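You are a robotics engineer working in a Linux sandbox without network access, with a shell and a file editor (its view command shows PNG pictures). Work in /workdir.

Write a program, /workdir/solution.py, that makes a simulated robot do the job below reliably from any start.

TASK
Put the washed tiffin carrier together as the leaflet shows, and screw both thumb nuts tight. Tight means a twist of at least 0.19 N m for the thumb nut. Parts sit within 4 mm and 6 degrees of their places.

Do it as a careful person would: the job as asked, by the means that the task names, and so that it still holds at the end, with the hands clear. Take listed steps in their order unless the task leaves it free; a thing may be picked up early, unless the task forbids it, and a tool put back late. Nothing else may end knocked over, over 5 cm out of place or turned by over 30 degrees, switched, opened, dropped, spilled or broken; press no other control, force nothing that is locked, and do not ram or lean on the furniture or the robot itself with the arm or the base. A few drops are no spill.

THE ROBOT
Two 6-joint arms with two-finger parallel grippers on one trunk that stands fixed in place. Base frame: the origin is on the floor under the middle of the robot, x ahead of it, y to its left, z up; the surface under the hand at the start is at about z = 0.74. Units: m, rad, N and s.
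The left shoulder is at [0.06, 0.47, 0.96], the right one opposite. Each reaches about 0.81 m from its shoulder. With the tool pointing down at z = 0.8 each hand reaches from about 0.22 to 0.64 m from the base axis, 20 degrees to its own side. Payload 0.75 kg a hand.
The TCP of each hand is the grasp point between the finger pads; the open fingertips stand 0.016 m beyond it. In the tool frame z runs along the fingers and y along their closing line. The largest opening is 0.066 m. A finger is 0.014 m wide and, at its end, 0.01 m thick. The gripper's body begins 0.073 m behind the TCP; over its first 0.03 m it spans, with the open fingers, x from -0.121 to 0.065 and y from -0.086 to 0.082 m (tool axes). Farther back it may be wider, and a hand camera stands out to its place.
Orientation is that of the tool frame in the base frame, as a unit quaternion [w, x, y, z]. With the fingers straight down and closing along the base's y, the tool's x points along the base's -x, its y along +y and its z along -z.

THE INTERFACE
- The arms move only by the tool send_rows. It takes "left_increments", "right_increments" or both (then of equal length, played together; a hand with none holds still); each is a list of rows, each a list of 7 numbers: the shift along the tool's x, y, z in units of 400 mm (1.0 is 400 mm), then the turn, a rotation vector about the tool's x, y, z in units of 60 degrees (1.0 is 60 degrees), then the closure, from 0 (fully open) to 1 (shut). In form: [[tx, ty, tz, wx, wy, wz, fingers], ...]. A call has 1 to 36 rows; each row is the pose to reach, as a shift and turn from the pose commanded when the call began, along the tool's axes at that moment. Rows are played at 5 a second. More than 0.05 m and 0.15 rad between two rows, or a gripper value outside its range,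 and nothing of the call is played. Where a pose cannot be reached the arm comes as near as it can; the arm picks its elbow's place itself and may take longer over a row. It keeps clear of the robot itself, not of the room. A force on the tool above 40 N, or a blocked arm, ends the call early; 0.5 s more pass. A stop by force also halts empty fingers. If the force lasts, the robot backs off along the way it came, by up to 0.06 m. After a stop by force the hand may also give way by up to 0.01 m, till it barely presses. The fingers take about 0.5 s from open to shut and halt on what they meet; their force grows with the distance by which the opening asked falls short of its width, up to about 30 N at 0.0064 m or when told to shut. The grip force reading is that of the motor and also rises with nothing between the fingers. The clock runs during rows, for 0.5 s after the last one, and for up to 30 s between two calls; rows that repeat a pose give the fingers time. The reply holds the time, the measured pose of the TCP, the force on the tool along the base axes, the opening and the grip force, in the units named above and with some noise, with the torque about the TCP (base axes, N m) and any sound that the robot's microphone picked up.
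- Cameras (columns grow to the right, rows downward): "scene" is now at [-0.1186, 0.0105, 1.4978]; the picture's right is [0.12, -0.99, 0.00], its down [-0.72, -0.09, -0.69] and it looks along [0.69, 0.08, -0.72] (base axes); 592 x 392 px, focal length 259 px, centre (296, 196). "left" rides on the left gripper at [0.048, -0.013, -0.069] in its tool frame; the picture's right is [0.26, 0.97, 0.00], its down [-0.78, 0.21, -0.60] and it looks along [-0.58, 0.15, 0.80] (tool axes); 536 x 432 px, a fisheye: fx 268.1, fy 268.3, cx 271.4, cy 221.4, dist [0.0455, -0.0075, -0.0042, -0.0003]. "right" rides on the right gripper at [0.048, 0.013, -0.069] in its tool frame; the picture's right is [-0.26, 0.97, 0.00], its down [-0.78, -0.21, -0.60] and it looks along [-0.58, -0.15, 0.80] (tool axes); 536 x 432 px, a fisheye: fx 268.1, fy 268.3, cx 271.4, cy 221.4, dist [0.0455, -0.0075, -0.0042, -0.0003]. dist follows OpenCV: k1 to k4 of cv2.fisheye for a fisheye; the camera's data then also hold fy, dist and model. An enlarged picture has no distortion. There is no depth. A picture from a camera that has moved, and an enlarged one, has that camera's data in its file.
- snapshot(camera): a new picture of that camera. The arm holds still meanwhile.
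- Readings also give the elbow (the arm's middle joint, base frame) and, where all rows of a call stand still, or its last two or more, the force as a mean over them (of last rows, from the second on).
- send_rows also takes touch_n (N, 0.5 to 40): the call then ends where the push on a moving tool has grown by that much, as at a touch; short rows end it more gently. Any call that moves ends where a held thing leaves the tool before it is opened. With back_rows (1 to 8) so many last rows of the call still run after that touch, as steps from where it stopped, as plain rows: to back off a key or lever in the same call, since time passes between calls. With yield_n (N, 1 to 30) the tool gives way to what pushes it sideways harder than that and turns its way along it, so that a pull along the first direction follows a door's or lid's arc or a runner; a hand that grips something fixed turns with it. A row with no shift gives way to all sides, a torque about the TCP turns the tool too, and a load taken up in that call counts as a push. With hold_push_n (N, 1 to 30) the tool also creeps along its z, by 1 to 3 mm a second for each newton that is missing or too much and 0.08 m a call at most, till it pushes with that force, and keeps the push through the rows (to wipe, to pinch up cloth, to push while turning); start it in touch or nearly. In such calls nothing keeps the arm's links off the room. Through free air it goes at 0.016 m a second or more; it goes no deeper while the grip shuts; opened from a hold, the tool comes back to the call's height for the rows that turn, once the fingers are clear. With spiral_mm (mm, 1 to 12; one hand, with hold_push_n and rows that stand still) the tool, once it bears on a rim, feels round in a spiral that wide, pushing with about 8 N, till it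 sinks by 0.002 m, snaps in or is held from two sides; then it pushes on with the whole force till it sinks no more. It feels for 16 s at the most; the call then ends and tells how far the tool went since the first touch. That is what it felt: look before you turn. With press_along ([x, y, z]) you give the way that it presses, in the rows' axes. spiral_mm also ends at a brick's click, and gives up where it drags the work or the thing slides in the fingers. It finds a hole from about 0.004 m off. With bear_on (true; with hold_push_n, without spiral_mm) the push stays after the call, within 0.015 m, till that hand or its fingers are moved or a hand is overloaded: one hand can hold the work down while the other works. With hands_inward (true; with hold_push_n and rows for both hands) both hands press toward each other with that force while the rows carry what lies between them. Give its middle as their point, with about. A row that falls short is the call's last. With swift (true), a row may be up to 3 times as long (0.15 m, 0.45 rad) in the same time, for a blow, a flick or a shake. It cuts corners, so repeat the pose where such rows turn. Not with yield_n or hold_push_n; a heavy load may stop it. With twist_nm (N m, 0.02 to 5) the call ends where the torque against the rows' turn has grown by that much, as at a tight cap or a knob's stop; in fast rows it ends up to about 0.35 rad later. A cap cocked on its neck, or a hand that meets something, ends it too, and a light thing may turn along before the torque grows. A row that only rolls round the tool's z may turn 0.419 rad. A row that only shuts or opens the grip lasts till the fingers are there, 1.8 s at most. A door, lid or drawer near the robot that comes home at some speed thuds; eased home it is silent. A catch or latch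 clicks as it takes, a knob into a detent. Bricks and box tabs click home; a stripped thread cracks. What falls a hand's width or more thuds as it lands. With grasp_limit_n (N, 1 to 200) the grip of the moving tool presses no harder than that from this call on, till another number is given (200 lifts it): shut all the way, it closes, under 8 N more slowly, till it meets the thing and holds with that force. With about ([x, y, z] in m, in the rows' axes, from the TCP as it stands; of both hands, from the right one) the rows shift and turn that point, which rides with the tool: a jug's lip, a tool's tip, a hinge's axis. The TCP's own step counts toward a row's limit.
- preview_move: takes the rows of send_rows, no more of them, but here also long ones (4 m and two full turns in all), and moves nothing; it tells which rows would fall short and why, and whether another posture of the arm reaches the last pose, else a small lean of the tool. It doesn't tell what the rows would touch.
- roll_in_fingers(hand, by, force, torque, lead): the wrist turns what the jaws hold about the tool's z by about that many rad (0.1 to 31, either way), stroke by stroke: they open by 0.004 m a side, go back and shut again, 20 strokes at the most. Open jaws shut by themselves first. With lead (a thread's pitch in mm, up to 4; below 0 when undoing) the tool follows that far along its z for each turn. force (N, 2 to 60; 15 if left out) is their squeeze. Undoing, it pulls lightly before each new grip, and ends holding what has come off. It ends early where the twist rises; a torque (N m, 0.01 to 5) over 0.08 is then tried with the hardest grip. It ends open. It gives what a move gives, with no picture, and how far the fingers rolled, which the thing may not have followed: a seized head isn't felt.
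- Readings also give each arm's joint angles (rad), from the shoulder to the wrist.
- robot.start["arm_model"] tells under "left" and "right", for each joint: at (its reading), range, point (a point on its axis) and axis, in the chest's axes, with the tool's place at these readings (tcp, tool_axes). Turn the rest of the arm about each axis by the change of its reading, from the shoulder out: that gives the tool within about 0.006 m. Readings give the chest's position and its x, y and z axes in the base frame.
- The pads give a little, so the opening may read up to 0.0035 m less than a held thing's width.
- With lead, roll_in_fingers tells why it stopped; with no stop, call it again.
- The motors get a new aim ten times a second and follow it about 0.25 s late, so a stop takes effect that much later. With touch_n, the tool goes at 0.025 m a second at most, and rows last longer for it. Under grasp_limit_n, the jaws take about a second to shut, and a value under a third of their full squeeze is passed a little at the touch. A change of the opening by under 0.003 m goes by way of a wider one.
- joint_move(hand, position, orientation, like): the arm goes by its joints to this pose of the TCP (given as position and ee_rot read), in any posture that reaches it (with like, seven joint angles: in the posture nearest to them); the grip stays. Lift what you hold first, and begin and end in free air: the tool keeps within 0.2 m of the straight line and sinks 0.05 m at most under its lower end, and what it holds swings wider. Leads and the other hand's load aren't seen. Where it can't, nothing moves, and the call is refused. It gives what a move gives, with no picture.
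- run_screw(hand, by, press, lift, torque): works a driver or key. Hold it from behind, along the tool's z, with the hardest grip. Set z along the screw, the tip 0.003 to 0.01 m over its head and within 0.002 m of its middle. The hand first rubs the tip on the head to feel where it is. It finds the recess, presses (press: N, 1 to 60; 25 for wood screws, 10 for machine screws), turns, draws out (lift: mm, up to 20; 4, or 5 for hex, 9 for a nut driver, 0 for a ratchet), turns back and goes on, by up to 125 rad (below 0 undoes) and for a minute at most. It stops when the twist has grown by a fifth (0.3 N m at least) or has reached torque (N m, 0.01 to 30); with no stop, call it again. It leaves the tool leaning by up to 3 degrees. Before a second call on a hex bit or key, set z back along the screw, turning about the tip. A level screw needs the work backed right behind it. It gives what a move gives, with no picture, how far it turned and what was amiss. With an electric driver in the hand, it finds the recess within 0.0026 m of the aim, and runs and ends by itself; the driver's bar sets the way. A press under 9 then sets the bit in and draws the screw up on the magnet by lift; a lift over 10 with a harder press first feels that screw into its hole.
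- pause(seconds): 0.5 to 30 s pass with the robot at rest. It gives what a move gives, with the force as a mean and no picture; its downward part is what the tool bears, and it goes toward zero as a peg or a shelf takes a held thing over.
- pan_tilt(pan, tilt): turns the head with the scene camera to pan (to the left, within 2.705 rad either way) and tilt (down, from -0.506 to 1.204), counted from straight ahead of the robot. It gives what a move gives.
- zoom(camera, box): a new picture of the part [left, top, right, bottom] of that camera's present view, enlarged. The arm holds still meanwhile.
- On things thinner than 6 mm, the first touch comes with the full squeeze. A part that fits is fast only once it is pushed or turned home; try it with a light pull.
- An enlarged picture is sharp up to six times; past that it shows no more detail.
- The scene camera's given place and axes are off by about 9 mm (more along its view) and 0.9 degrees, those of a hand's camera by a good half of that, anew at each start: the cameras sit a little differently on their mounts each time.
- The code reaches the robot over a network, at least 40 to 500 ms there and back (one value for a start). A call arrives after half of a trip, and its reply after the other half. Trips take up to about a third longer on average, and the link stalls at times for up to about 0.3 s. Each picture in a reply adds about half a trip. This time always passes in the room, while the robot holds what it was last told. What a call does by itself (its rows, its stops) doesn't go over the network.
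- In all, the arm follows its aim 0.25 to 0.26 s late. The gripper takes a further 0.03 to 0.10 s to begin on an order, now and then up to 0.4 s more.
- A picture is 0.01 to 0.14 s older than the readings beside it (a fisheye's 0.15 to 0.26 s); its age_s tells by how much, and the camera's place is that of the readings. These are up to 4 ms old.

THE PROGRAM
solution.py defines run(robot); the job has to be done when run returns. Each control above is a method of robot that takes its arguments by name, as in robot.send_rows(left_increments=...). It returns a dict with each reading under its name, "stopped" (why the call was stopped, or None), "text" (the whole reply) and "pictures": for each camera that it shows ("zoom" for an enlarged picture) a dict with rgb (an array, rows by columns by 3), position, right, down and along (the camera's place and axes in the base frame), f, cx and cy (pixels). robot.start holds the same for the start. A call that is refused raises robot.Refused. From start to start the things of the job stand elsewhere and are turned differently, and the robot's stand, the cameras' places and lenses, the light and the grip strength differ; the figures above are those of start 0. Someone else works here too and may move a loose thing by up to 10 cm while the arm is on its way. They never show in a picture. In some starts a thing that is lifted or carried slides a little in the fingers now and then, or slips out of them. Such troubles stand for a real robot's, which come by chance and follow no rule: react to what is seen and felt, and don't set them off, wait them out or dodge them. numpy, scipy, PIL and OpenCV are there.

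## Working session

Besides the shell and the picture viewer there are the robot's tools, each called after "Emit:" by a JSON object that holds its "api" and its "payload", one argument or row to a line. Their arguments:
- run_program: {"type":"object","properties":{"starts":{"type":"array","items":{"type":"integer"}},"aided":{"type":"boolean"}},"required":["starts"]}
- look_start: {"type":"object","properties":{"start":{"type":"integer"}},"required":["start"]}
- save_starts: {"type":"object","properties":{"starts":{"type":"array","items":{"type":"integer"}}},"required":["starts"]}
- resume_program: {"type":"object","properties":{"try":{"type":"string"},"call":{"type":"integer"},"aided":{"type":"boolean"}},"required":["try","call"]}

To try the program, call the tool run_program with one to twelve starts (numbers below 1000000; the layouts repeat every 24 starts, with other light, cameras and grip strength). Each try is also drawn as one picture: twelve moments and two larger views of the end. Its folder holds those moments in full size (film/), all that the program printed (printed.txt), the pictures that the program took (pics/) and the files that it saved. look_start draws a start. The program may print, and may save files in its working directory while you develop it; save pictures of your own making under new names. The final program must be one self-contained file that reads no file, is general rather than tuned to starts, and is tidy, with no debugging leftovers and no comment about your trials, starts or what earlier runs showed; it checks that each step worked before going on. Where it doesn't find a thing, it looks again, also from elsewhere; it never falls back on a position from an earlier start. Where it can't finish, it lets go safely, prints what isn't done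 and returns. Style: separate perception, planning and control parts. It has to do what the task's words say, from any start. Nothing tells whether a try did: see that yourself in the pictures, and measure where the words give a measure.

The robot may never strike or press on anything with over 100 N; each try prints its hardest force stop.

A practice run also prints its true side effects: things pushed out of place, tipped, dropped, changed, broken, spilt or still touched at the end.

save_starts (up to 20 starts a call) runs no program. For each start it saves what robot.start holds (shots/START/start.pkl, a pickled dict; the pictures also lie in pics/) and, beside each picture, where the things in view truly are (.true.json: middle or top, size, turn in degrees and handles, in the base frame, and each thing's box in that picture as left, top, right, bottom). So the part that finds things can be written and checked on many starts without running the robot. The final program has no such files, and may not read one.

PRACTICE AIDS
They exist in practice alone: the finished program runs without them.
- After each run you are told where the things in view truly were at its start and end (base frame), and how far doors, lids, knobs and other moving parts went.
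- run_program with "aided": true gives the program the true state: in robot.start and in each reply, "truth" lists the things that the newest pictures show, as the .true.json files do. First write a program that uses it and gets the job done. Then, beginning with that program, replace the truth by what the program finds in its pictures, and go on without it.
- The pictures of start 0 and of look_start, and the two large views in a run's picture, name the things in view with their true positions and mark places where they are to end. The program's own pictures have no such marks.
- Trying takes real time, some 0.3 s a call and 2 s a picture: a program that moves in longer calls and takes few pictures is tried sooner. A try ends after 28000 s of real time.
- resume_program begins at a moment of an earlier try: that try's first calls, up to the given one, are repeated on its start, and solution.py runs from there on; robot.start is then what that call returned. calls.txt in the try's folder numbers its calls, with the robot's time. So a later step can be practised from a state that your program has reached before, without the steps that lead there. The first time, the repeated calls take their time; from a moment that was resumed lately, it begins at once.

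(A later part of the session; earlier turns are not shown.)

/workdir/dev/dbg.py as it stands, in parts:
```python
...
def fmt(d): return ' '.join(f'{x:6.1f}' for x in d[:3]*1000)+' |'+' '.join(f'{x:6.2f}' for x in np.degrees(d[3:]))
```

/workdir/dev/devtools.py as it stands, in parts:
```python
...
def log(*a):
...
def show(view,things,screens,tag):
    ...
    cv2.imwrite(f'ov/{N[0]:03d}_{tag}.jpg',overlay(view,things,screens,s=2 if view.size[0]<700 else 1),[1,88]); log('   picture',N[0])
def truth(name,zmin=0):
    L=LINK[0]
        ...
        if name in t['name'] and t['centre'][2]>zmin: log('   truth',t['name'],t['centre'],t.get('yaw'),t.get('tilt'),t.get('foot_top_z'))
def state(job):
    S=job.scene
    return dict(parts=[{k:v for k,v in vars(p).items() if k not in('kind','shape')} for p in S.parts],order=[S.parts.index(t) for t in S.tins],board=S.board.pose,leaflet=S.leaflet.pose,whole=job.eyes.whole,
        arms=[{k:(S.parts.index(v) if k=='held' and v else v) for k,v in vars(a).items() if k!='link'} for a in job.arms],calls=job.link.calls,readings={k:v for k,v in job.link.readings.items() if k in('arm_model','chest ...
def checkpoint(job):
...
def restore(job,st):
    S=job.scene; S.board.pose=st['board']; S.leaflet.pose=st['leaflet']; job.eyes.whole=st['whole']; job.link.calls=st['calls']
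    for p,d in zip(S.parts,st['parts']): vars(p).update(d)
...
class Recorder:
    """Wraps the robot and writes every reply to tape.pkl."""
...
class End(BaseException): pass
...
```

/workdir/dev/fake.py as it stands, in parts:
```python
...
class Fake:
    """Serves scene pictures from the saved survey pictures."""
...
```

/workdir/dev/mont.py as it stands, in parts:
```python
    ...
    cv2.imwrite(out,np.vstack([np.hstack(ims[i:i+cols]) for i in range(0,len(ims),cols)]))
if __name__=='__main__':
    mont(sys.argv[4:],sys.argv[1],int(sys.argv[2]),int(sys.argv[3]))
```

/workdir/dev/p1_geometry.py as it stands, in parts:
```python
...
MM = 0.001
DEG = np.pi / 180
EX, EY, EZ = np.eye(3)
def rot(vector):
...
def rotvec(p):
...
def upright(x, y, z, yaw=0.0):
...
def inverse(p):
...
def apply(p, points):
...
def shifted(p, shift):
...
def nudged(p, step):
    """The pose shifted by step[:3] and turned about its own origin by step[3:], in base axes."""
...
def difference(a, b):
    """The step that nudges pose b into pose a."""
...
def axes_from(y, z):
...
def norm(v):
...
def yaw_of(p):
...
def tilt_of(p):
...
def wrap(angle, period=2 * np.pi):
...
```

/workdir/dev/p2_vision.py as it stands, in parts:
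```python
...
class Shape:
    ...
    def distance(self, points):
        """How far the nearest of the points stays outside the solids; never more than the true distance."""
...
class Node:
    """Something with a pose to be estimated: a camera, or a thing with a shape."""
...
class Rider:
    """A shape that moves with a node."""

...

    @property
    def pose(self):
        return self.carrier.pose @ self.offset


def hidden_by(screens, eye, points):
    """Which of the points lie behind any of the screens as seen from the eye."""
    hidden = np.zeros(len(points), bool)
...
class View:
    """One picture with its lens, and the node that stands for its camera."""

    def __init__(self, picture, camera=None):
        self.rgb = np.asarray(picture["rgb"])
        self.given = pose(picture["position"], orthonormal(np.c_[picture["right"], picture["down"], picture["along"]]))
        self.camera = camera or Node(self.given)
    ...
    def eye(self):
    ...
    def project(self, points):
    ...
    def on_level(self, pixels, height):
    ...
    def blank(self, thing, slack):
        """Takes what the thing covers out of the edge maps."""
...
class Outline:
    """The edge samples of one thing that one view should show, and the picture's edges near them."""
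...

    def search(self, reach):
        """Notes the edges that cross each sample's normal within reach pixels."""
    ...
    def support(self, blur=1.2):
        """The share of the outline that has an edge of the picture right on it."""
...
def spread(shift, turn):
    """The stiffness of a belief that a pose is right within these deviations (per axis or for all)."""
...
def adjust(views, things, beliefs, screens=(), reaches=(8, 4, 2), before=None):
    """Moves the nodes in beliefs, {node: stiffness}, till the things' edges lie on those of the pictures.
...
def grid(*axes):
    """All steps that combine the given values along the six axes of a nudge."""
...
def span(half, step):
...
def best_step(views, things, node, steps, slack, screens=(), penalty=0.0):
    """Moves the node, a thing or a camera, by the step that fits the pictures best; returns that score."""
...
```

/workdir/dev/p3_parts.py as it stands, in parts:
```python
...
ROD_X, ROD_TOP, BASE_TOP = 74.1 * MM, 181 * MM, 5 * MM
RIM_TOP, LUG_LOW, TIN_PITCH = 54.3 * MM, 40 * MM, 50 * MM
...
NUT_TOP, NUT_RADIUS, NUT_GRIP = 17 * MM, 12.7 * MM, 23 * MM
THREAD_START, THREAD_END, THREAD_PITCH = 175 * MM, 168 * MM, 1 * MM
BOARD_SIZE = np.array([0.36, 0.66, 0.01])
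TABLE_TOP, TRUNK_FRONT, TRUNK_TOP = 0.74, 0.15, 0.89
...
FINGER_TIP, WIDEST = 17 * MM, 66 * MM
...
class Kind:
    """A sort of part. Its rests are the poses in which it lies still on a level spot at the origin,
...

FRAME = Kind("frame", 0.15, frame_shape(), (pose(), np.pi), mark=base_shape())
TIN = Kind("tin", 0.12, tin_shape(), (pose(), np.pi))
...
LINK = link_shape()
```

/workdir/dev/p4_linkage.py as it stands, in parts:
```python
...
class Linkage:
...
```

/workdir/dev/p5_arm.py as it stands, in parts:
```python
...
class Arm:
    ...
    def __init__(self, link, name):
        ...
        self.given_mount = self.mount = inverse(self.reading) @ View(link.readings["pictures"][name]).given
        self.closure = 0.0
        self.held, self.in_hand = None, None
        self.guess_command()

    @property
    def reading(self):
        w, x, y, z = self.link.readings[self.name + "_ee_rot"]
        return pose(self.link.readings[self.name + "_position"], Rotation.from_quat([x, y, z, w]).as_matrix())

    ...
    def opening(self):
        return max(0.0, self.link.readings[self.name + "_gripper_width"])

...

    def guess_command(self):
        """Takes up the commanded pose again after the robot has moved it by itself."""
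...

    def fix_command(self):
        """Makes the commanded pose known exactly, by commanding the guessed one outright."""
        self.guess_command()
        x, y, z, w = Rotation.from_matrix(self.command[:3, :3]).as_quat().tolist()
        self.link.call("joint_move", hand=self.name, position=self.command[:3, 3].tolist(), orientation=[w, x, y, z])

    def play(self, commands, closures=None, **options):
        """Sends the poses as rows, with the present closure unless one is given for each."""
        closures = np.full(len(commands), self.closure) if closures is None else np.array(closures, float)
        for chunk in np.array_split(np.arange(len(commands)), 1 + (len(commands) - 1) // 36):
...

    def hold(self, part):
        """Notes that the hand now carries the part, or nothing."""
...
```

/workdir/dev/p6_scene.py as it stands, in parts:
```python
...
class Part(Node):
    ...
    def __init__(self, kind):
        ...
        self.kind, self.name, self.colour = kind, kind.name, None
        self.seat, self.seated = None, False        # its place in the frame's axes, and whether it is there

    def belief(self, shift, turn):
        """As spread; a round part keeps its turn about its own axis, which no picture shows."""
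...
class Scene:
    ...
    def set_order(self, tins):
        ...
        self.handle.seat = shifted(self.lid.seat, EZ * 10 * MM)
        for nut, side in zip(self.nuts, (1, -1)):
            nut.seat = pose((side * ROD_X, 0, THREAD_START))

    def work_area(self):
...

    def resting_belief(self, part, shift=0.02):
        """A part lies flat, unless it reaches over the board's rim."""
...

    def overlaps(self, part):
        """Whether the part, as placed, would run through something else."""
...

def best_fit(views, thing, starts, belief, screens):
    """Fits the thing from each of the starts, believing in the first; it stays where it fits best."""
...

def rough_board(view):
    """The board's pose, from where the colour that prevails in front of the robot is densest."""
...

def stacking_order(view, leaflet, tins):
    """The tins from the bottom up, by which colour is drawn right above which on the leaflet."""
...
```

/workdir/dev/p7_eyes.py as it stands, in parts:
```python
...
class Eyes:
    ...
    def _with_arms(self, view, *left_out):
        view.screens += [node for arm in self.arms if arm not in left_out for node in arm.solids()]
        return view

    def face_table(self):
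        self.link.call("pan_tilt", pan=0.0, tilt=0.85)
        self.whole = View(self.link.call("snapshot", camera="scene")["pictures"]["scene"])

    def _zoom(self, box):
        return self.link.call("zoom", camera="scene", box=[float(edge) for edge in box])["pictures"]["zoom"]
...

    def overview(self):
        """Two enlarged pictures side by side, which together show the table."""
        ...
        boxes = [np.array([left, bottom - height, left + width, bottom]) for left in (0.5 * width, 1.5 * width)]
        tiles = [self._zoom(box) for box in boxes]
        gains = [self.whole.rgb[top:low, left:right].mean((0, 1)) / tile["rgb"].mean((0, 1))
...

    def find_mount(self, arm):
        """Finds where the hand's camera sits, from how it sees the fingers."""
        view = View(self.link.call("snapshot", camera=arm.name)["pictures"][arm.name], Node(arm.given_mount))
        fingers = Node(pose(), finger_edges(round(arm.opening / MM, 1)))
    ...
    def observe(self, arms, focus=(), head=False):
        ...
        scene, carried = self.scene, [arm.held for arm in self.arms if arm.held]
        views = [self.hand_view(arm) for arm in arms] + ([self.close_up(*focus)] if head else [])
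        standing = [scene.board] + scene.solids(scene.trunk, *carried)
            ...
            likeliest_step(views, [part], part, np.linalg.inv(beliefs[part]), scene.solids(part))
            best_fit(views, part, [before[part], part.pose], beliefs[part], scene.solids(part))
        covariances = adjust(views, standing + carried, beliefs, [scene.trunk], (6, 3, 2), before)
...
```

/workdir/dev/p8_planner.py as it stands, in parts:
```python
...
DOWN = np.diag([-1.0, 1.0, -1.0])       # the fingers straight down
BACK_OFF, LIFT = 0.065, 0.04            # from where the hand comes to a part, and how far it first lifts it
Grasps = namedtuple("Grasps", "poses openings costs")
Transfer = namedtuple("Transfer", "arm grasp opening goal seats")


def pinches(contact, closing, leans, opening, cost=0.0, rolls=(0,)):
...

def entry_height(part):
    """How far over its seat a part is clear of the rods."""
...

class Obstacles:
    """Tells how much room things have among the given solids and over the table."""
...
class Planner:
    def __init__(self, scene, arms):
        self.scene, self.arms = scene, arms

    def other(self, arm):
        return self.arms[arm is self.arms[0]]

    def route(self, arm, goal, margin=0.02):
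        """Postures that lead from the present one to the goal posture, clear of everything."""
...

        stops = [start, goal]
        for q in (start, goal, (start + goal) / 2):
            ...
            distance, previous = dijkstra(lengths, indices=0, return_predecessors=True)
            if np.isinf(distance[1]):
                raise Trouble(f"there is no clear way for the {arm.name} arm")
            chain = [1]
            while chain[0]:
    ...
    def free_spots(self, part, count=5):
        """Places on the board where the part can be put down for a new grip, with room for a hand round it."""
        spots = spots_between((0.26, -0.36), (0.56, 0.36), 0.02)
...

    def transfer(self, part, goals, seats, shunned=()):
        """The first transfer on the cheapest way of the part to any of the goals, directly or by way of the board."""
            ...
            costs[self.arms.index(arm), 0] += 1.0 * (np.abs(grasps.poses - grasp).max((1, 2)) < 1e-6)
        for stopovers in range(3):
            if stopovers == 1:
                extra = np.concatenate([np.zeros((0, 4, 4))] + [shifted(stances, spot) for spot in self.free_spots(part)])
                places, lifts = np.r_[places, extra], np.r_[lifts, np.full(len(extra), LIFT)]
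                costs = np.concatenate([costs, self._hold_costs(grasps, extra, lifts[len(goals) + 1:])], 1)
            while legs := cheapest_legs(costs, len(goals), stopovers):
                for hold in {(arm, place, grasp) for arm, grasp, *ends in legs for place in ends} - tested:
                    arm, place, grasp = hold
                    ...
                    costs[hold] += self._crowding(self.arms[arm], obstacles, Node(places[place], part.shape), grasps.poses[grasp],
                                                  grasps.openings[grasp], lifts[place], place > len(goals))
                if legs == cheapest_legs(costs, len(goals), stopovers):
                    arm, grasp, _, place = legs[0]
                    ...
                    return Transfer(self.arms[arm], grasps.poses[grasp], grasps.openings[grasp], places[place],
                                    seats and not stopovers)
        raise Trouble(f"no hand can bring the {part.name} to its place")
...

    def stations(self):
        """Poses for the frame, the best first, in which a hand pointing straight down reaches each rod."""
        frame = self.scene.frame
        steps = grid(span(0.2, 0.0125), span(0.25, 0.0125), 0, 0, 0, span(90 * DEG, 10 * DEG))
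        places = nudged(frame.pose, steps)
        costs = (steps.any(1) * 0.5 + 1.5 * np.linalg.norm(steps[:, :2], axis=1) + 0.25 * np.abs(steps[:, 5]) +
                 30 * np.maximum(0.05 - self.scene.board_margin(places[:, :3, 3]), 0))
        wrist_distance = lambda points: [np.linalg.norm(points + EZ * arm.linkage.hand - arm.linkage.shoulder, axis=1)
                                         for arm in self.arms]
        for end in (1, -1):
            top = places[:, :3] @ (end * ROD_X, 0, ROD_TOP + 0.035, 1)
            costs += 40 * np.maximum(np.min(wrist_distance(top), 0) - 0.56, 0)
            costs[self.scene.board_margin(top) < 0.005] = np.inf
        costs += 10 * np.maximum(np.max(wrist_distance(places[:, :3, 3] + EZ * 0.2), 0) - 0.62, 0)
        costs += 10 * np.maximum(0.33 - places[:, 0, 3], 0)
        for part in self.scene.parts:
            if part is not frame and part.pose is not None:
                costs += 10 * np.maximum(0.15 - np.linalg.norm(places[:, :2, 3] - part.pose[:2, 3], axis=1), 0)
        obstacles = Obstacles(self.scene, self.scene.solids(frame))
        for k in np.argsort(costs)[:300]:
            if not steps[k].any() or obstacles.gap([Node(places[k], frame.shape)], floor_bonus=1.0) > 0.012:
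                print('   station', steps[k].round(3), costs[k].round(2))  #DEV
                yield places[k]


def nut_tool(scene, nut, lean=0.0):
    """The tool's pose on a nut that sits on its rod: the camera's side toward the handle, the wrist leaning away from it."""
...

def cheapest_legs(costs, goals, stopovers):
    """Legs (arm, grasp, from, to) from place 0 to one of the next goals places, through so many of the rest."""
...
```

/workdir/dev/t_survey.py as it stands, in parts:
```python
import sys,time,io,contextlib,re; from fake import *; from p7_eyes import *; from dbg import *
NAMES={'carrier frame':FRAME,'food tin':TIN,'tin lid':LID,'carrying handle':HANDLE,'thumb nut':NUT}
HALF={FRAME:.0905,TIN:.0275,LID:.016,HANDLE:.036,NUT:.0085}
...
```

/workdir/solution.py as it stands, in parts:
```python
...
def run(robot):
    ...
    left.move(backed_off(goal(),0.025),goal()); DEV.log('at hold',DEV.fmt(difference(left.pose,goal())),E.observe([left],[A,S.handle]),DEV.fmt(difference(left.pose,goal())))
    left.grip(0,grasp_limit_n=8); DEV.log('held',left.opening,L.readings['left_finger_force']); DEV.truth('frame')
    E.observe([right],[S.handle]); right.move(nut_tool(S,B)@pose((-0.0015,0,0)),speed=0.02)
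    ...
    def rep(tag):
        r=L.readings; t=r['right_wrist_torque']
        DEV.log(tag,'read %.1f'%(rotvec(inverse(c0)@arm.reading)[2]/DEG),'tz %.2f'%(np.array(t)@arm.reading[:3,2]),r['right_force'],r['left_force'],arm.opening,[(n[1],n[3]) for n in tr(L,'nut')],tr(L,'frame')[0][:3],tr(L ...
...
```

```bash
cd /workdir/dev; cp -r /workdir/dev /workdir/tmp/dev_ctx4_backup; python3 - <<'EOF'
# ---------------- scene
s=open('p6_scene.py').read()
s=s.replace('''        self.seat, self.seated = None, False        # its place in the frame's axes, and whether it is there
''','''        self.seat, self.seated = None, False        # its place in the frame's axes, and whether it is there
        self.turns, self.twist = 0, 0.0             # of a nut: how far it has been run down, and how tight it is
''')
s=s.replace('''        for nut, side in zip(self.nuts, (1, -1)):
            nut.seat = pose((side * ROD_X, 0, THREAD_START))
''','''
    def choose_rod(self, nut):
        """Gives the nut the rod that is left over, or else the one on its side of the other nut."""
        other = self.nuts[nut is self.nuts[0]]
        beside = self.frame if other.pose is None else other
        side = -other.seat[0, 3] if other.seated else (nut.pose[1, 3] - beside.pose[1, 3]) * self.frame.pose[1, 0]
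        nut.seat = pose((np.copysign(ROD_X, side), 0, THREAD_START))
''')
old=s[s.index('    def resting_belief'):s.index('    def overlaps')]
s=s.replace(old,'''    def on_rim(self, part):
        """Whether the part may be propped on the board's rim."""
        margins = self.board_margin(apply(part.pose, part.shape.skin))
        return margins.min() < 4 * MM and margins.max() > -4 * MM and self.board_margin(part.pose[:3, 3]) < 0.015

    def resting_belief(self, part, shift=0.02):
        rise, tilt = (5 * MM, 0.5 * BOARD_SIZE[2] / part.shape.radius) if self.on_rim(part) else (1 * MM, 0)
        return part.belief((shift, shift, rise), np.array([1, 1, 20]) * DEG + tilt)

    def off_seat(self, part):
        """How far the part is from its seat, in the frame's axes, apart from turns that leave it the same."""
        off = inverse(self.frame.pose @ part.seat) @ part.pose
        return off[:3, 3], max(tilt_of(off), 0 if part.kind.round else abs(wrap(yaw_of(off), np.pi)))

''')
old=s[s.index('def best_fit'):s.index('def rough_board')]
s=s.replace(old,'''def best_fit(views, thing, starts, belief, screens, reaches=(8, 4, 2)):
    """Fits the thing from each of the starts, with the belief that belief(thing) gives; it stays where it fits best."""
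    fits = []
    for start in starts:
        thing.pose = start
        adjust(views, [thing], {thing: belief(thing)}, screens, reaches)
        fits.append((support(views, thing, screens)[0], thing.pose))
    thing.pose = max(fits, key=lambda entry: entry[0])[1]


def nut_attitudes(scene, view, nut):
    """The poses in which a nut may lie and still show in the same place."""
    middle = EZ * 10 * MM
    stances, pixel = NUT.stances(45 * DEG), view.project(apply(nut.pose, middle))
    heights = stances[:, 2] @ np.r_[middle, 1] + scene.level(nut.pose[:3, 3])
    if scene.on_rim(nut):
        leans = grid((25 * DEG, 50 * DEG, 70 * DEG, 90 * DEG), 0, np.arange(8) * 45 * DEG, 0, 0, 0)[:, :3]
        stances = np.r_[stances, pose(rotation=rot(leans * EZ) @ rot(leans * EX))]
        heights = np.r_[heights, np.full(len(leans), TABLE_TOP + 18 * MM)]
    return [pose(view.on_level(pixel, height) - stance[:3, :3] @ middle, stance[:3, :3]) for stance, height in zip(stances, heights)]


def settle(scene, views, part, screens):
    """Fits a part that is known within a centimetre or so; returns how well it fits."""
    scale = min(view.scale(part.pose[:3, 3]) for view in views)
    if part.kind in (TIN, FRAME):
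        adjust(views, [part], {part: spread((0.01, 0.01, 1e-4), 1e-3)}, screens, reaches=(8 * MM * scale, 3 * MM * scale))
        best_step(views, [part], part, grid(span(2 * MM, 2 * MM), span(2 * MM, 2 * MM), 0, 0, 0, span(90 * DEG, DEG)), 2, screens)
    turns = span(9 * DEG, 1.5 * DEG) if part.kind is HANDLE else 0
    best_step(views, [part], part, grid(span(9 * MM, 1.5 * MM), span(9 * MM, 1.5 * MM), 0, 0, 0, turns), 2, screens)
    starts = nut_attitudes(scene, views[0], part) if part.kind is NUT and scale > 1500 else [part.pose]
    best_fit(views, part, starts, scene.resting_belief, screens, (max(5, 2.5 * MM * scale), 3, 2))
    fit, seen = support(views, part, screens)
    return fit * min(1.0, seen / (0.6 * support(views, part, ())[1] + 1))


def likely_places(scene, view, kind, area, screens, count):
    """Up to count poses, the best first, in which the picture may show a part of this kind."""
    cell = min(0.1, 0.25 * (view.eye[2] - TABLE_TOP))
    spots = spots_between(*area, cell)
    spots[:, 2] = scene.level(spots)
    stances = kind.stances(12 * DEG if kind is HANDLE else 45 * DEG if kind is NUT else np.pi)
    found, tried, fits = sweep(view, kind.mark, stances, spots, cell, SLACK), [], []
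    for score, stance, spot in found:
        if score < max(0.3, 0.5 * found[0][0]) or len(fits) == count:
            break
        if any(norm(spot - other) < 0.02 and (kind is NUT or abs(tilt - tilt_of(stance)) < 0.1) for other, tilt in tried):
            continue
        tried.append((spot, tilt_of(stance)))
        part = Part(kind)
        part.pose = shifted(stance, view.on_level(view.project(spot), scene.level(spot)))
        if not scene.overlaps(part):
            fits.append((settle(scene, [view], part, screens), part.pose))
    print('   likely', kind.name, [(round(f, 2), round(tilt_of(p) / DEG)) for f, p in fits])  #DEV
    return [place for fit, place in sorted(fits, key=lambda entry: -entry[0]) if fit > 0.4]


''')
open('p6_scene.py','w').write(s)

# ---------------- eyes
s=open('p7_eyes.py').read()
old=s[s.index('    def _zoom'):s.index('    def overview')]
s=s.replace(old,'''    def _zoom(self, camera, box):
        return self.link.call("zoom", camera=camera, box=[float(edge) for edge in box])["pictures"]["zoom"]

    def close_up(self, things, wide=None):
        """An enlarged picture of the things, from the head or from the hand that took the wide picture."""
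        wide = wide or self.whole
        pixels = wide.project(np.concatenate([apply(thing.pose, thing.shape.skin) for thing in things]))
        half = wide.size / 2 * np.clip(((np.ptp(pixels, axis=0) * 1.1 + 14) / wide.size).max(), 1 / 6 if wide is self.whole else 1 / 3, 1)
        middle = np.clip((pixels.min(0) + pixels.max(0)) / 2, half, wide.size - half)
        view = View(self._zoom(wide.name, np.r_[middle - half, middle + half]), wide.camera)
        view.screens = wide.screens
        return self._with_arms(view) if wide is self.whole else view

''')
s=s.replace('''        view.screens += [node for arm in self.arms if arm not in left_out for node in arm.solids()]
''','''        view.screens = view.screens + [node for arm in self.arms if arm not in left_out for node in arm.solids()]
''')
s=s.replace('''    def face_table(self):
        self.link.call("pan_tilt", pan=0.0, tilt=0.85)
        self.whole = View(self.link.call("snapshot", camera="scene")["pictures"]["scene"])
''','''    def _snapshot(self, name, camera=None):
        return View(self.link.call("snapshot", camera=name)["pictures"][name], camera, name)

    def face_table(self, pan):
        self.link.call("pan_tilt", pan=pan, tilt=0.85)
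        self.whole = self._snapshot("scene")
''')
s=s.replace('tiles = [self._zoom(box) for box in boxes]','tiles = [self._zoom("scene", box) for box in boxes]')
old=s[s.index('    def search'):s.index('    def find_mount')]
s=s.replace(old,'''    def search(self, view, parts, area):
        """Looks for the parts in one picture, and checks each likely place in a close-up."""
        scene, wide = self.scene, view if view.name else None
        for part in parts:
            part.pose = None
        for screen in scene.solids() + view.screens:
            view.blank(screen, SLACK)
        for kind in dict.fromkeys(part.kind for part in parts):
            wanted, found = [part for part in parts if part.kind is kind], Part(kind)
            for found.pose in likely_places(scene, view, kind, area, scene.solids(), len(wanted) + 3):
                if not wanted or scene.overlaps(found):
                    continue
                near = self.close_up([found], wide)
                fit = settle(scene, [near], found, scene.solids())
                print(f'  {kind.name} sweep 0.00 fit {fit:.2f}', found.pose[:3, 3].round(3), round(tilt_of(found.pose) / DEG))  #DEV
                DEV.show(near, [found], scene.solids(), 'found')  #DEV
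                if fit > GOOD_FIT:
                    found.colour = wall_colour(near, found, scene.solids()) if kind is TIN else None
                    part = min(wanted, key=lambda part: hue_gap(part, found))
                    part.pose, part.colour = found.pose, found.colour
                    wanted.remove(part)
                    view.blank(part, SLACK)

    def hand_view(self, arm):
        """A picture from the hand, with its camera placed as the arm believes."""
        view = self._snapshot(arm.name, Node(arm.pose @ arm.mount))
        own_hand = hand_shape(round(arm.opening / MM), arm.side, camera=False)
        view.screens.append(Rider(view.camera, inverse(arm.mount), own_hand))
        return self._with_arms(view, arm)

    def search_near(self, arm, parts, middle, reach):
        self.search(self.hand_view(arm), parts, (middle[:2] - reach, middle[:2] + reach))

''')
s=s.replace('''view = View(self.link.call("snapshot", camera=arm.name)["pictures"][arm.name], Node(arm.given_mount))''','''view = self._snapshot(arm.name, Node(arm.given_mount))''')
s=s.replace("[self.close_up(*focus)]","[self.close_up(focus)]")
s=s.replace("best_fit(views, part, [before[part], part.pose], beliefs[part], scene.solids(part))","best_fit(views, part, [before[part], part.pose], beliefs.get, scene.solids(part))")
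open('p7_eyes.py','w').write(s)
s=open('p6_scene.py').read()
s=s.replace('''def stacking_order(''','''def hue_gap(part, other):
    return 0.0 if part.colour is None else abs(np.angle(chroma(part.colour) / chroma(other.colour)))


def stacking_order(''')
open('p6_scene.py','w').write(s)
s=open('p2_vision.py').read()
s=s.replace('''    """One picture with its lens, and the node that stands for its camera."""

    def __init__(self, picture, camera=None):
        self.rgb = np.asarray(picture["rgb"])
''','''    """One picture with its lens, and the node that stands for its camera. A whole picture bears its camera's name."""

    def __init__(self, picture, camera=None, name=None):
        self.rgb, self.name = np.asarray(picture["rgb"]), name
''')
open('p2_vision.py','w').write(s)
s=open('p3_parts.py').read()
s=s.replace('FRAME = Kind("frame", 0.15,','FRAME = Kind("frame", 0.35,')
open('p3_parts.py','w').write(s)

# ---------------- arm
s=open('p5_arm.py').read()
old=s[s.index('    def guess_command'):s.index('    def play')]
s=s.replace(old,'''    def fix_command(self):
        """Makes the commanded pose known exactly, by commanding outright the one that holds the arm where it is."""
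        q = self.joints
        self.command = self.linkage.tool(q + self.SAG * self.linkage.weight(q, self.error.load))
        x, y, z, w = Rotation.from_matrix(self.command[:3, :3]).as_quat().tolist()
        self.link.call("joint_move", hand=self.name, position=self.command[:3, 3].tolist(), orientation=[w, x, y, z],
                       like=list(self.link.readings[self.name + "_joint angles"]))

''')
s=s.replace('''        self.closure = 0.0
        self.held, self.in_hand = None, None
        self.guess_command()
''','''        self.command, self.closure = None, 0.0      # the command is None while it is not known
        self.held, self.in_hand = None, None
''')
s=s.replace('''                self.guess_command()
                raise Trouble''','''                self.command = None
                raise Trouble''')
s=s.replace('''    @property
    def joints(self):''','''    @property
    def twist(self):
        """The torque that works against a roll of the tool, with the wrist's own friction."""
        return -float(self.reading[:3, 2] @ self.link.readings[self.name + "_wrist_torque"])

    @property
    def joints(self):''')
s=s.replace('''    def hold(self, part):''','''    def roll(self, middle, steps):
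        """Rolls the tool about the command middle; a step is an angle, an advance along the tool and an opening."""
        angles, advances, openings = np.transpose(steps)
        self.play(middle @ pose(np.outer(advances, EZ), rot(np.outer(angles, EZ))), 1 - openings / WIDEST)

    def hold(self, part):''')
open('p5_arm.py','w').write(s)

# ---------------- planner
s=open('p8_planner.py').read()
s=s.replace('''BACK_OFF, LIFT = 0.065, 0.04            # from where the hand comes to a part, and how far it first lifts it
''','''BACK_OFF, LIFT = 0.065, 0.04            # from where the hand comes to a part, and how far it first lifts it
STROKES = 7                             # to one turn of a nut, so that the fingers keep clear of the handle
SWEEP = np.pi / STROKES                 # to either side in a stroke
STEADY_LEAN = 35 * DEG                  # of the hand that steadies the carrier by one nut
''')
old=s[s.index('def entry_height'):s.index('class Obstacles')]
s=s.replace(old,'''def clearing_lift(scene, place):
    """How far a part in this place is lifted before it is carried off; in the frame that is above the rods."""
    x, y, z = apply(inverse(scene.frame.pose), place[:3, 3])
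    return ROD_TOP + 14 * MM - z if np.hypot(x, y) < ROD_X + 0.01 and BASE_TOP / 2 < z < ROD_TOP + 4 * MM else LIFT


def nut_grasp(side, height, lean=0.0):
    """The tool on a nut on its rod, in the frame's axes: its camera toward the handle, its wrist leaning away."""
    along = rot(EY * side * lean) @ -EZ
    contact = np.array([side * (ROD_X + 1.5 * MM), 0, height + NUT_GRIP - 6 * MM - 3 * MM * np.sin(lean)])
    return pose(contact - 6 * MM * along, axes_from(side * EY, along))


def parking(arm):
    return pose((0.33, 0.62 * arm.side, 1.03), DOWN)


def lookouts(arm):
    """Poses high over the table, from which the hand's camera sees what the head does not."""
    return [pose((x, arm.side * y, 1.02), rot(EZ * arm.side * turn * DEG) @ DOWN)
            for x, y, turn in ((0.33, 0.3, -30), (0.36, 0.14, -80), (0.3, 0.12, -140), (0.3, 0.3, -140),
                               (0.4, 0.15, 0), (0.4, 0.3, 70), (0.45, 0.25, -50))]


''')
old=s[s.index('    def route(self'):s.index('        stops = [start, goal]')]
s=s.replace(old,'''    def arm_for(self, nut):
        """The arm on whose side the nut's rod stands."""
        return self.arms[int(nut.seat[0, 3] * self.scene.frame.pose[1, 0] < 0)]

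    def nut_tool(self, nut, lean=0.0):
        return self.scene.frame.pose @ nut_grasp(np.sign(nut.seat[0, 3]), nut.seat[2, 3], lean)

    def gaps(self, arm, enough):
        """A function that tells how much room the arm and its load have in a posture."""
        obstacles = Obstacles(self.scene, self.scene.solids(arm.held) + self.other(arm).solids())

        def gap(q):
            things = arm.solids(q)
            return obstacles.gap(things + ([Node(things[0].pose @ arm.in_hand, arm.held.shape)] if arm.held else []), enough)
        return gap

    def route(self, arm, goal):
        """Postures that lead from the present one to the goal posture, clear of everything."""
        for margin in (0.02, 0.008):
            if arm.linkage.room(goal) > 0 and (path := self._route(arm, goal, margin)) is not None:
                return path
        raise Trouble(f"there is no clear way for the {arm.name} arm")

    def _route(self, arm, goal, margin):
        start, gap = arm.joints, self.gaps(arm, margin)
''')
s=s.replace('''            if np.isinf(distance[1]):
                raise Trouble(f"there is no clear way for the {arm.name} arm")
''','''            if np.isinf(distance[1]) or end_gaps[1] < 0:
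                return None
''')
old=s[s.index('    def transfer(self'):s.index('        for stopovers in range(3):')]
s=s.replace(old,'''    def stopovers(self, part):
        return np.concatenate([np.zeros((0, 4, 4))] + [shifted(part.kind.stances(30 * DEG), spot) for spot in self.free_spots(part)])

    def transfer(self, part, goals, seats=False):
        """The first transfer on the cheapest way of the part to any of the goals, directly or by way of the board.

        A part that is in a hand begins its way as it is held. Grasps that have failed on it are shunned.
        """
        grasps, holders = grasps_for(part.kind), [arm for arm in self.arms if arm.held is part]
        for arm in holders:
            held = (inverse(arm.in_hand), arm.opening + 0.018, 0.0)
            grasps = Grasps(*(np.concatenate([[one], others]) for one, others in zip(held, grasps)))
        obstacles = Obstacles(self.scene, self.scene.solids(part))
        places = np.concatenate([[part.pose], goals])
        lifts = np.array([clearing_lift(self.scene, place) if part.kind is not FRAME else LIFT for place in places])
        costs, tested = self._hold_costs(grasps, places, lifts), set()
        if seats and part.kind is NUT:
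            askew = np.linalg.norm(rotvec(goals[:, None] @ grasps.poses @ inverse(self.nut_tool(part))), axis=-1)
            costs[:, 1:] += np.where(askew < 16 * DEG, 10 * askew ** 2, np.inf)
        for arm, grasp in self.failed:
            costs[self.arms.index(arm), 0] += 0.7 * (np.abs(grasps.poses - grasp).max((1, 2)) < 0.3)
        for arm in holders:
            hold = self.arms.index(arm), 0, 0
            costs[:, 0], costs[hold], tested = np.inf, 0.0, {hold}
''')
s=s.replace('''                extra = np.concatenate([np.zeros((0, 4, 4))] + [shifted(stances, spot) for spot in self.free_spots(part)])
''','''                extra = self.stopovers(part)
''')
s=s.replace('for stopovers in range(3):\n            if stopovers == 1:','for stops in range(3):\n            if stops == 1:')
s=s.replace('cheapest_legs(costs, len(goals), stopovers):\n                for hold','cheapest_legs(costs, len(goals), stops):\n                for hold')
s=s.replace('if legs == cheapest_legs(costs, len(goals), stopovers):','if legs == cheapest_legs(costs, len(goals), stops):')
s=s.replace('seats and not stopovers)','seats and not stops)')
s=s.replace('lifts[place], place > len(goals))','lifts[place], place > len(goals) * seats)')
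s=s.replace('''        self.scene, self.arms = scene, arms

    def other''','''        self.scene, self.arms = scene, arms
        self.failed = []        # arms and grasps with which the part now at hand did not get to its place

    def other''')
old=s[s.index('    def stations(self'):s.index('def cheapest_legs')]
s=s.replace(old,'''    def stations(self):
        """Poses for the frame, the best first, in which each arm can work at the rod on its side."""
        frame = self.scene.frame
        steps = grid(span(0.2, 0.0125), span(0.3, 0.0125), 0, 0, 0, span(90 * DEG, 10 * DEG))
        places = nudged(upright(*frame.pose[:2, 3], TABLE_TOP + BOARD_SIZE[2], yaw_of(frame.pose)), steps)
        usable = (self.scene.board_margin(places[:, :3, 3]) > 0.07) & (np.abs(places[:, 1, 0]) > np.cos(40 * DEG))
        steps, places = steps[usable], places[usable]
        costs = (steps.any(1) * 0.5 + 1.5 * np.linalg.norm(steps[:, :2], axis=1) + 0.2 * np.abs(steps[:, 5]) +
                 1.5 * places[:, 0, 0] ** 2 + 10 * np.maximum(0.33 - places[:, 0, 3], 0))
        for arm in self.arms:
            facing = np.where(places[:, 1:2, :1] * arm.side > 0, places, places @ upright(0, 0, 0, np.pi))
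            tools = [nut_grasp(1, THREAD_START + BACK_OFF), backed_off(nut_grasp(1, THREAD_START, STEADY_LEAN))]
            tools += [nut_grasp(1, THREAD_END) @ upright(0, 0, 0, turn) for turn in (SWEEP, -SWEEP)]
            room = arm.linkage.room(arm.linkage.joints(facing[:, None] @ tools)).min(1)
            costs += np.where(room > 0.25, 4 * np.maximum(0.6 - room, 0) ** 2, np.inf)
        for part in self.scene.parts:
            if part is not frame and part.pose is not None:
                costs += 12 * np.maximum(0.16 - np.linalg.norm(places[:, :2, 3] - part.pose[:2, 3], axis=1), 0)
        obstacles = Obstacles(self.scene, self.scene.solids(frame))
        for k in np.argsort(costs)[:np.isfinite(costs).sum()]:
            if not steps[k].any() or obstacles.gap([Node(places[k], frame.shape)], floor_bonus=1.0) > 0.012:
                print('   station', places[k][:2, 3].round(3), steps[k].round(3), costs[k].round(2))  #DEV
                yield places[k]


''')
open('p8_planner.py','w').write(s)
EOF
cat > p9_job.py <<'EOF'
from p8_planner import *  #DEV
from itertools import islice

# ======================================================================================
# Control 2: the steps of the job. Each one checks its result and raises Trouble if it failed.
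# ======================================================================================

LOOSE = 34 * MM         # the fingers' opening between two strokes on a nut
FREE_TURNS = 5          # after so many turns a nut is still just clear of the handle
TIGHT = 0.26            # N m beyond the wrist's friction, which leaves a margin over the twist asked for
AMPLE = 0.42            # N m at which the turning stops even if the fingers still hold
ATTEMPTS = 15


class Job:
    def __init__(self, robot):
        self.link, self.scene = Link(robot), Scene()
        DEV.LINK[0] = self.link  #DEV
        self.arms = [Arm(self.link, name) for name in ("left", "right")]
        self.eyes, self.planner = Eyes(self.link, self.scene, self.arms), Planner(self.scene, self.arms)

    # ---------------------------------------------------------------- getting about

    def travel(self, arm, tool):
        arm.follow(self.planner.route(arm, arm.joints_for(tool)))

    def park(self, arm):
        if norm(arm.pose[:3, 3] - parking(arm)[:3, 3]) > 0.04:
            self.travel(arm, parking(arm))

    def release(self, arm):
        """Opens the fingers a little and draws them back."""
        arm.grip(min(arm.opening + 0.018, WIDEST), grasp_limit_n=200)
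        arm.hold(None)
        arm.move(backed_off(arm.pose))

    def lift(self, arm):
        arm.move(shifted(arm.pose, EZ * (LIFT if arm.held.kind is FRAME else clearing_lift(self.scene, arm.held.pose))))

    def withdraw(self):
        """Gets the hands out of whatever they were doing, empty and clear of everything."""
        for arm in self.arms:
            if arm.command is None:
                arm.fix_command()
            if arm.held and arm.opening < 0.7 * MM:
                arm.held.pose = None
                arm.hold(None)
            if self.planner.gaps(arm, 0.02)(arm.joints) < 0.012:
                self.lift(arm) if arm.held else self.release(arm)
        for arm in sorted(self.arms, key=lambda arm: arm.held is not None):
            if arm.held:
                self.check_scene()
                self.put_down(self.planner.transfer(arm.held, self.planner.stopovers(arm.held)))
            self.park(arm)

    # ---------------------------------------------------------------- looking round

    def get_ready(self):
        """Parks the arms, learns where their cameras sit, and finds the board and the leaflet."""
        for arm in self.arms:
            arm.fix_command()
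            self.eyes.find_mount(arm)
            raised = pose(np.r_[arm.reading[:2, 3], parking(arm)[2, 3]], DOWN)
            arm.follow(arm.joints_for(np.array([raised, parking(arm)])))
        for pan in (0.0, 0.15, -0.15):
            self.eyes.face_table(pan)
            if self.eyes.find_furniture(self.eyes.overview()) > 0.4:
                return
        raise Trouble("the board and the leaflet were not found")

    def check_scene(self):
        """Finds anew all that the head can see of the loose parts."""
        scene, overview = self.scene, self.eyes.overview()
        loose = [part for part in scene.parts if not part.seated and all(arm.held is not part for arm in self.arms)]
        if any(part.seated for part in scene.parts):
            loose.remove(scene.frame)
            self.eyes.find_stack(overview)
        self.eyes.search(overview, [part for part in loose if part.pose is None or in_sight(overview, part, scene.solids(part))],
                         scene.work_area())
        DEV.show(overview, [scene.board] + scene.solids(scene.trunk), [scene.trunk], 'survey')  #DEV

    def survey(self):
        """Finds the parts, with the hands' cameras where the head fails, and reads the leaflet."""
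        scene, eyes = self.scene, self.eyes
        missing = lambda: [part for part in scene.parts if part.pose is None]
        self.check_scene()
        for arm in self.arms:
            for lookout in lookouts(arm)[:2] if not arm.error.postures else ():
                self.look_from(arm, lookout, missing())
            self.park(arm)
        for poses in list(zip(*map(lookouts, self.arms)))[::1]:
            for arm, lookout in zip(self.arms, poses):
                if missing():
                    self.look_from(arm, lookout, missing())
                    self.park(arm)
        if scene.lid.seat is None and all(tin.pose is not None for tin in scene.tins):
            self.read_leaflet()
        if scene.lid.seat is None or scene.frame.pose is None:
            raise Trouble("the frame and the tins were not all found")

    def look_from(self, arm, lookout, parts):
        try:
            self.travel(arm, lookout)
        except Trouble:
            if arm.command is None:
                raise
            return
        self.eyes.observe([arm])
        if parts:
            self.eyes.search(self.eyes.hand_view(arm), parts, self.scene.work_area())

    def read_leaflet(self):
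        scene, eyes = self.scene, self.eyes
        order = stacking_order(eyes.close_up([scene.leaflet]), scene.leaflet, scene.tins)
        for arm in self.arms:
            if order is None:
                self.look_from(arm, lookouts(arm)[0], [])
                order = stacking_order(eyes.close_up([scene.leaflet], eyes.hand_view(arm)), scene.leaflet, scene.tins)
                self.park(arm)
        if order is None:
            raise Trouble("the order of the tins could not be read from the leaflet")
        scene.set_order(order)

    # ---------------------------------------------------------------- moving parts

    def place_frame(self):
        """Stands the frame where both hands can work on it."""
        frame = self.scene.frame
        for station in islice(self.planner.stations(), 0, 60, 6):
            step = difference(station, frame.pose)
            if norm(step[:3]) < 0.01 and norm(step[3:]) < 5 * DEG:
                return
            try:
                self.planner.transfer(frame, station[None])
            except Trouble:
                continue
            return self.bring(frame, lambda: station[None])
        raise Trouble("there is no place for the frame that both hands reach")

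    def bring(self, part, goals, seats=False):
        """Brings the part to one of the poses that goals() gives, with new grips on the way if need be."""
        for _ in range(4):
            taken = self.take(part, lambda: self.planner.transfer(part, goals(), seats))
            self.planner.failed.append((taken.arm, taken.grasp))
            transfer = self.planner.transfer(part, goals(), seats)
            self.put_on(transfer) if transfer.seats else self.put_down(transfer)
            self.planner.failed.pop()
            if transfer.seats or np.abs(goals() - transfer.goal).max((1, 2)).min() < 1e-6:
                self.planner.failed.clear()
                return
        raise Trouble(f"no good grip on the {part.name} came about")

    def approach(self, part, plan):
        """Brings the open hand before the part; the plan is made anew if the part lies otherwise than thought."""
        for _ in range(4):
            transfer, thought = plan(), part.pose
            arm, hover = transfer.arm, lambda: backed_off(part.pose @ transfer.grasp)
            self.park(self.planner.other(arm))
            arm.grip(transfer.opening)
            self.travel(arm, hover())
            if not self.eyes.examine(arm, part):
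                raise Trouble(f"the {part.name} is not where it was")
            change = difference(part.pose, thought)
            if norm(change[:3]) < 0.02 and norm(change[3:]) < 10 * DEG:
                if norm(change[:3]) > 0.006:
                    arm.move(hover())
                    self.eyes.observe([arm], [part])
                return transfer
        raise Trouble(f"the {part.name} was not seen for certain")

    def take(self, part, plan):
        transfer = self.approach(part, plan)
        arm, tool = transfer.arm, part.pose @ transfer.grasp
        arm.move(backed_off(tool, 0.035), tool)
        DEV.log('at grasp', DEV.fmt(difference(arm.pose, tool)))  #DEV
        arm.grip(0)
        DEV.log('gripped', arm.opening, self.link.readings[arm.name + '_finger_force'], DEV.fmt(difference(arm.pose, tool)))  #DEV
        arm.hold(part)
        if arm.opening < 0.7 * MM:
            raise Trouble(f"the fingers missed the {part.name}")
        self.lift(arm)
        fit = self.eyes.observe([arm], [part], head=True)[0]
        DEV.log('in hand', arm.opening, DEV.fmt(difference(arm.in_hand, inverse(transfer.grasp)))); DEV.truth(part.name, near=part.pose)  #DEV
        if fit < GOOD_FIT - 0.1:
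            raise Trouble(f"the {part.name} did not come with the hand")
        return transfer

    def put_down(self, transfer):
        arm, part = transfer.arm, transfer.arm.held
        tool = lambda height: shifted(transfer.goal, EZ * height) @ inverse(arm.in_hand)
        self.travel(arm, tool(LIFT))
        self.eyes.observe([arm], [part], head=True)
        arm.move(tool(0.015), tool(-0.002), speed=0.04)
        self.release(arm)
        part.pose = transfer.goal
        fit = self.eyes.observe([arm], [part], head=True)[0]
        DEV.log('put down', '%.2f' % fit, DEV.fmt(difference(part.pose, transfer.goal))); DEV.truth(part.name, near=part.pose)  #DEV
        if fit < GOOD_FIT:
            raise Trouble(f"the {part.name} did not stay where it was put")

    def put_on(self, transfer):
        """Threads the part on to the rods, or lays it between them, while the other hand's camera watches."""
        arm, part, scene, frame = transfer.arm, transfer.arm.held, self.scene, self.scene.frame
        seat, watcher = inverse(frame.pose) @ transfer.goal, self.planner.other(arm)
        tool = lambda height: frame.pose @ shifted(seat, EZ * height) @ inverse(arm.in_hand)
        holes = np.outer((1, -1), EX * ROD_X * (not part.kind.round)) + EZ * LUG_LOW * (part.kind is TIN)
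        mouth = 0.012 if part.kind is LID else ROD_TOP - seat[2, 3] - holes[0, 2]       # where the holes meet the rods
        entered = max(mouth - 0.01, -0.001)

        def look():
            """How far the holes are off sideways, and how high over its seat the part is."""
            fits = self.eyes.observe([arm, watcher], [part, frame], head=True)
            off = apply(inverse(frame.pose @ seat) @ part.pose, holes) - holes
            DEV.log('look', DEV.fmt(difference(inverse(frame.pose @ seat) @ part.pose, pose())), 'miss %.1f' % (np.linalg.norm(off[:, :2], axis=1).max() * 1000), 'mouth %.0f' % (mouth * 1000), np.round(fits, 2))  #DEV
            if min(fits) < GOOD_FIT - 0.1:
                raise Trouble(f"the {part.name} or the frame is not where it should be")
            return np.linalg.norm(off[:, :2], axis=1).max(), off[:, 2].max()

        self.travel(arm, tool(clearing_lift(scene, transfer.goal)))
        self.travel(watcher, self.planner.watching_pose(watcher, apply(frame.pose @ seat, holes + EZ * mouth)))
        look()
        for _ in range(8):
            arm.move(tool(mouth + 0.02), tool(mouth + 0.005), speed=0.04)
            if look()[0] < (1.0 if part.kind is NUT else 1.4) * MM:
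                arm.move(tool(entered), speed=0.03)
                if look()[1] < (mouth + entered) / 2 + 2 * MM:
                    break
        else:
            raise Trouble(f"the {part.name} did not go on to the rods")
        if entered > 0:
            arm.move(tool(-0.004), speed=0.05)
        self.release(arm)
        part.pose = frame.pose @ seat
        look()
        DEV.truth(part.name, near=part.pose); DEV.truth('frame')  #DEV
        shift, turn = scene.off_seat(part)
        if norm(shift) > 3.5 * MM or turn > (12 if part.kind is NUT else 4) * DEG:
            raise Trouble(f"the {part.name} does not sit right")
        part.seated = True

    # ---------------------------------------------------------------- screwing

    def see_stack(self, arms, nut):
        fits = self.eyes.observe(arms, [nut, self.scene.handle], head=True)
        DEV.log('stack', np.round(fits, 2), 'nut z %.1f' % ((inverse(self.scene.frame.pose) @ nut.pose)[2, 3] * 1000)); DEV.truth('nut', near=nut.pose); DEV.truth('frame')  #DEV
        if fits[1] < GOOD_FIT - 0.1:
            raise Trouble("the carrier is not where it was")

    def reach_nut(self, arm, nut, lean=0.0, watchers=()):
        """Sets the open fingers round a nut that sits on its rod."""
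        tool = lambda: self.planner.nut_tool(nut, lean)
        if norm(difference(tool(), arm.pose)[:3]) > 0.012:
            arm.grip(LOOSE + 6 * MM)
            self.travel(arm, backed_off(tool(), 0.05))
            self.see_stack([arm, *watchers], nut)
            arm.move(backed_off(tool(), 0.025), tool(), speed=0.04)
        for _ in range(3):
            self.see_stack([arm, *watchers], nut)
            step = difference(tool(), arm.pose)
            DEV.log('at nut', DEV.fmt(-step))  #DEV
            if norm(step[:3]) < 1.5 * MM and norm(step[3:]) < 2 * DEG:
                return
            arm.move(tool(), speed=0.02)
            if norm(step[:3]) < 4 * MM:
                return

    def run_down(self, nut):
        """Screws the nut down till it is close over the handle; any farther it would lever the handle up."""
        arm = self.planner.arm_for(nut)
        watcher = self.planner.other(arm)
        self.travel(watcher, self.planner.watching_pose(watcher, nut.pose[None, :3, 3]))
        while nut.turns < FREE_TURNS:
            self.reach_nut(arm, nut, watchers=[watcher])
            arm.roll(arm.command, [step for k in range(STROKES) for step in stroke(k, 1)] + back_to_middle(STROKES))
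            nut.turns += 1
            nut.seat[2, 3] -= THREAD_PITCH
        self.release(arm)
        self.see_stack([arm, watcher], nut)
        if self.scene.off_seat(nut)[0][2] > 2.5 * MM:
            nut.turns, nut.seat[2, 3] = 0, THREAD_START
            raise Trouble("the nut has not gone down its rod")

    def tighten(self, nut, other):
        """Turns the nut till the fingers can give no more, while the other hand steadies the carrier by the other nut."""
        arm, steadier = self.planner.arm_for(nut), self.planner.arm_for(other)
        self.travel(arm, backed_off(self.planner.nut_tool(nut), 0.05))
        self.reach_nut(steadier, other, STEADY_LEAN)
        steadier.grip(0, grasp_limit_n=8)
        twists, hard_strokes = [], 0
        for _ in range(8):
            self.reach_nut(arm, nut)
            middle = arm.command
            friction = np.mean([self.twist_after(arm, middle, [(share * SWEEP, 0, LOOSE) for share in shares])
                                for shares in ((-0.5, -1, -0.5, -0.5), (0, 0), (0.5, 0.5), (0.9, 0.9))])
            for k in range(STROKES):
                for steps in (stroke(k, -1 / 3), *([pinched(k, share)] * 2 for share in (1 / 3, 1))):
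                    twists.append(self.twist_after(arm, middle, steps) - friction)
                    if twists[-1] > AMPLE:
                        break
                hard_strokes += max(twists[-3:]) > 0.6 * TIGHT
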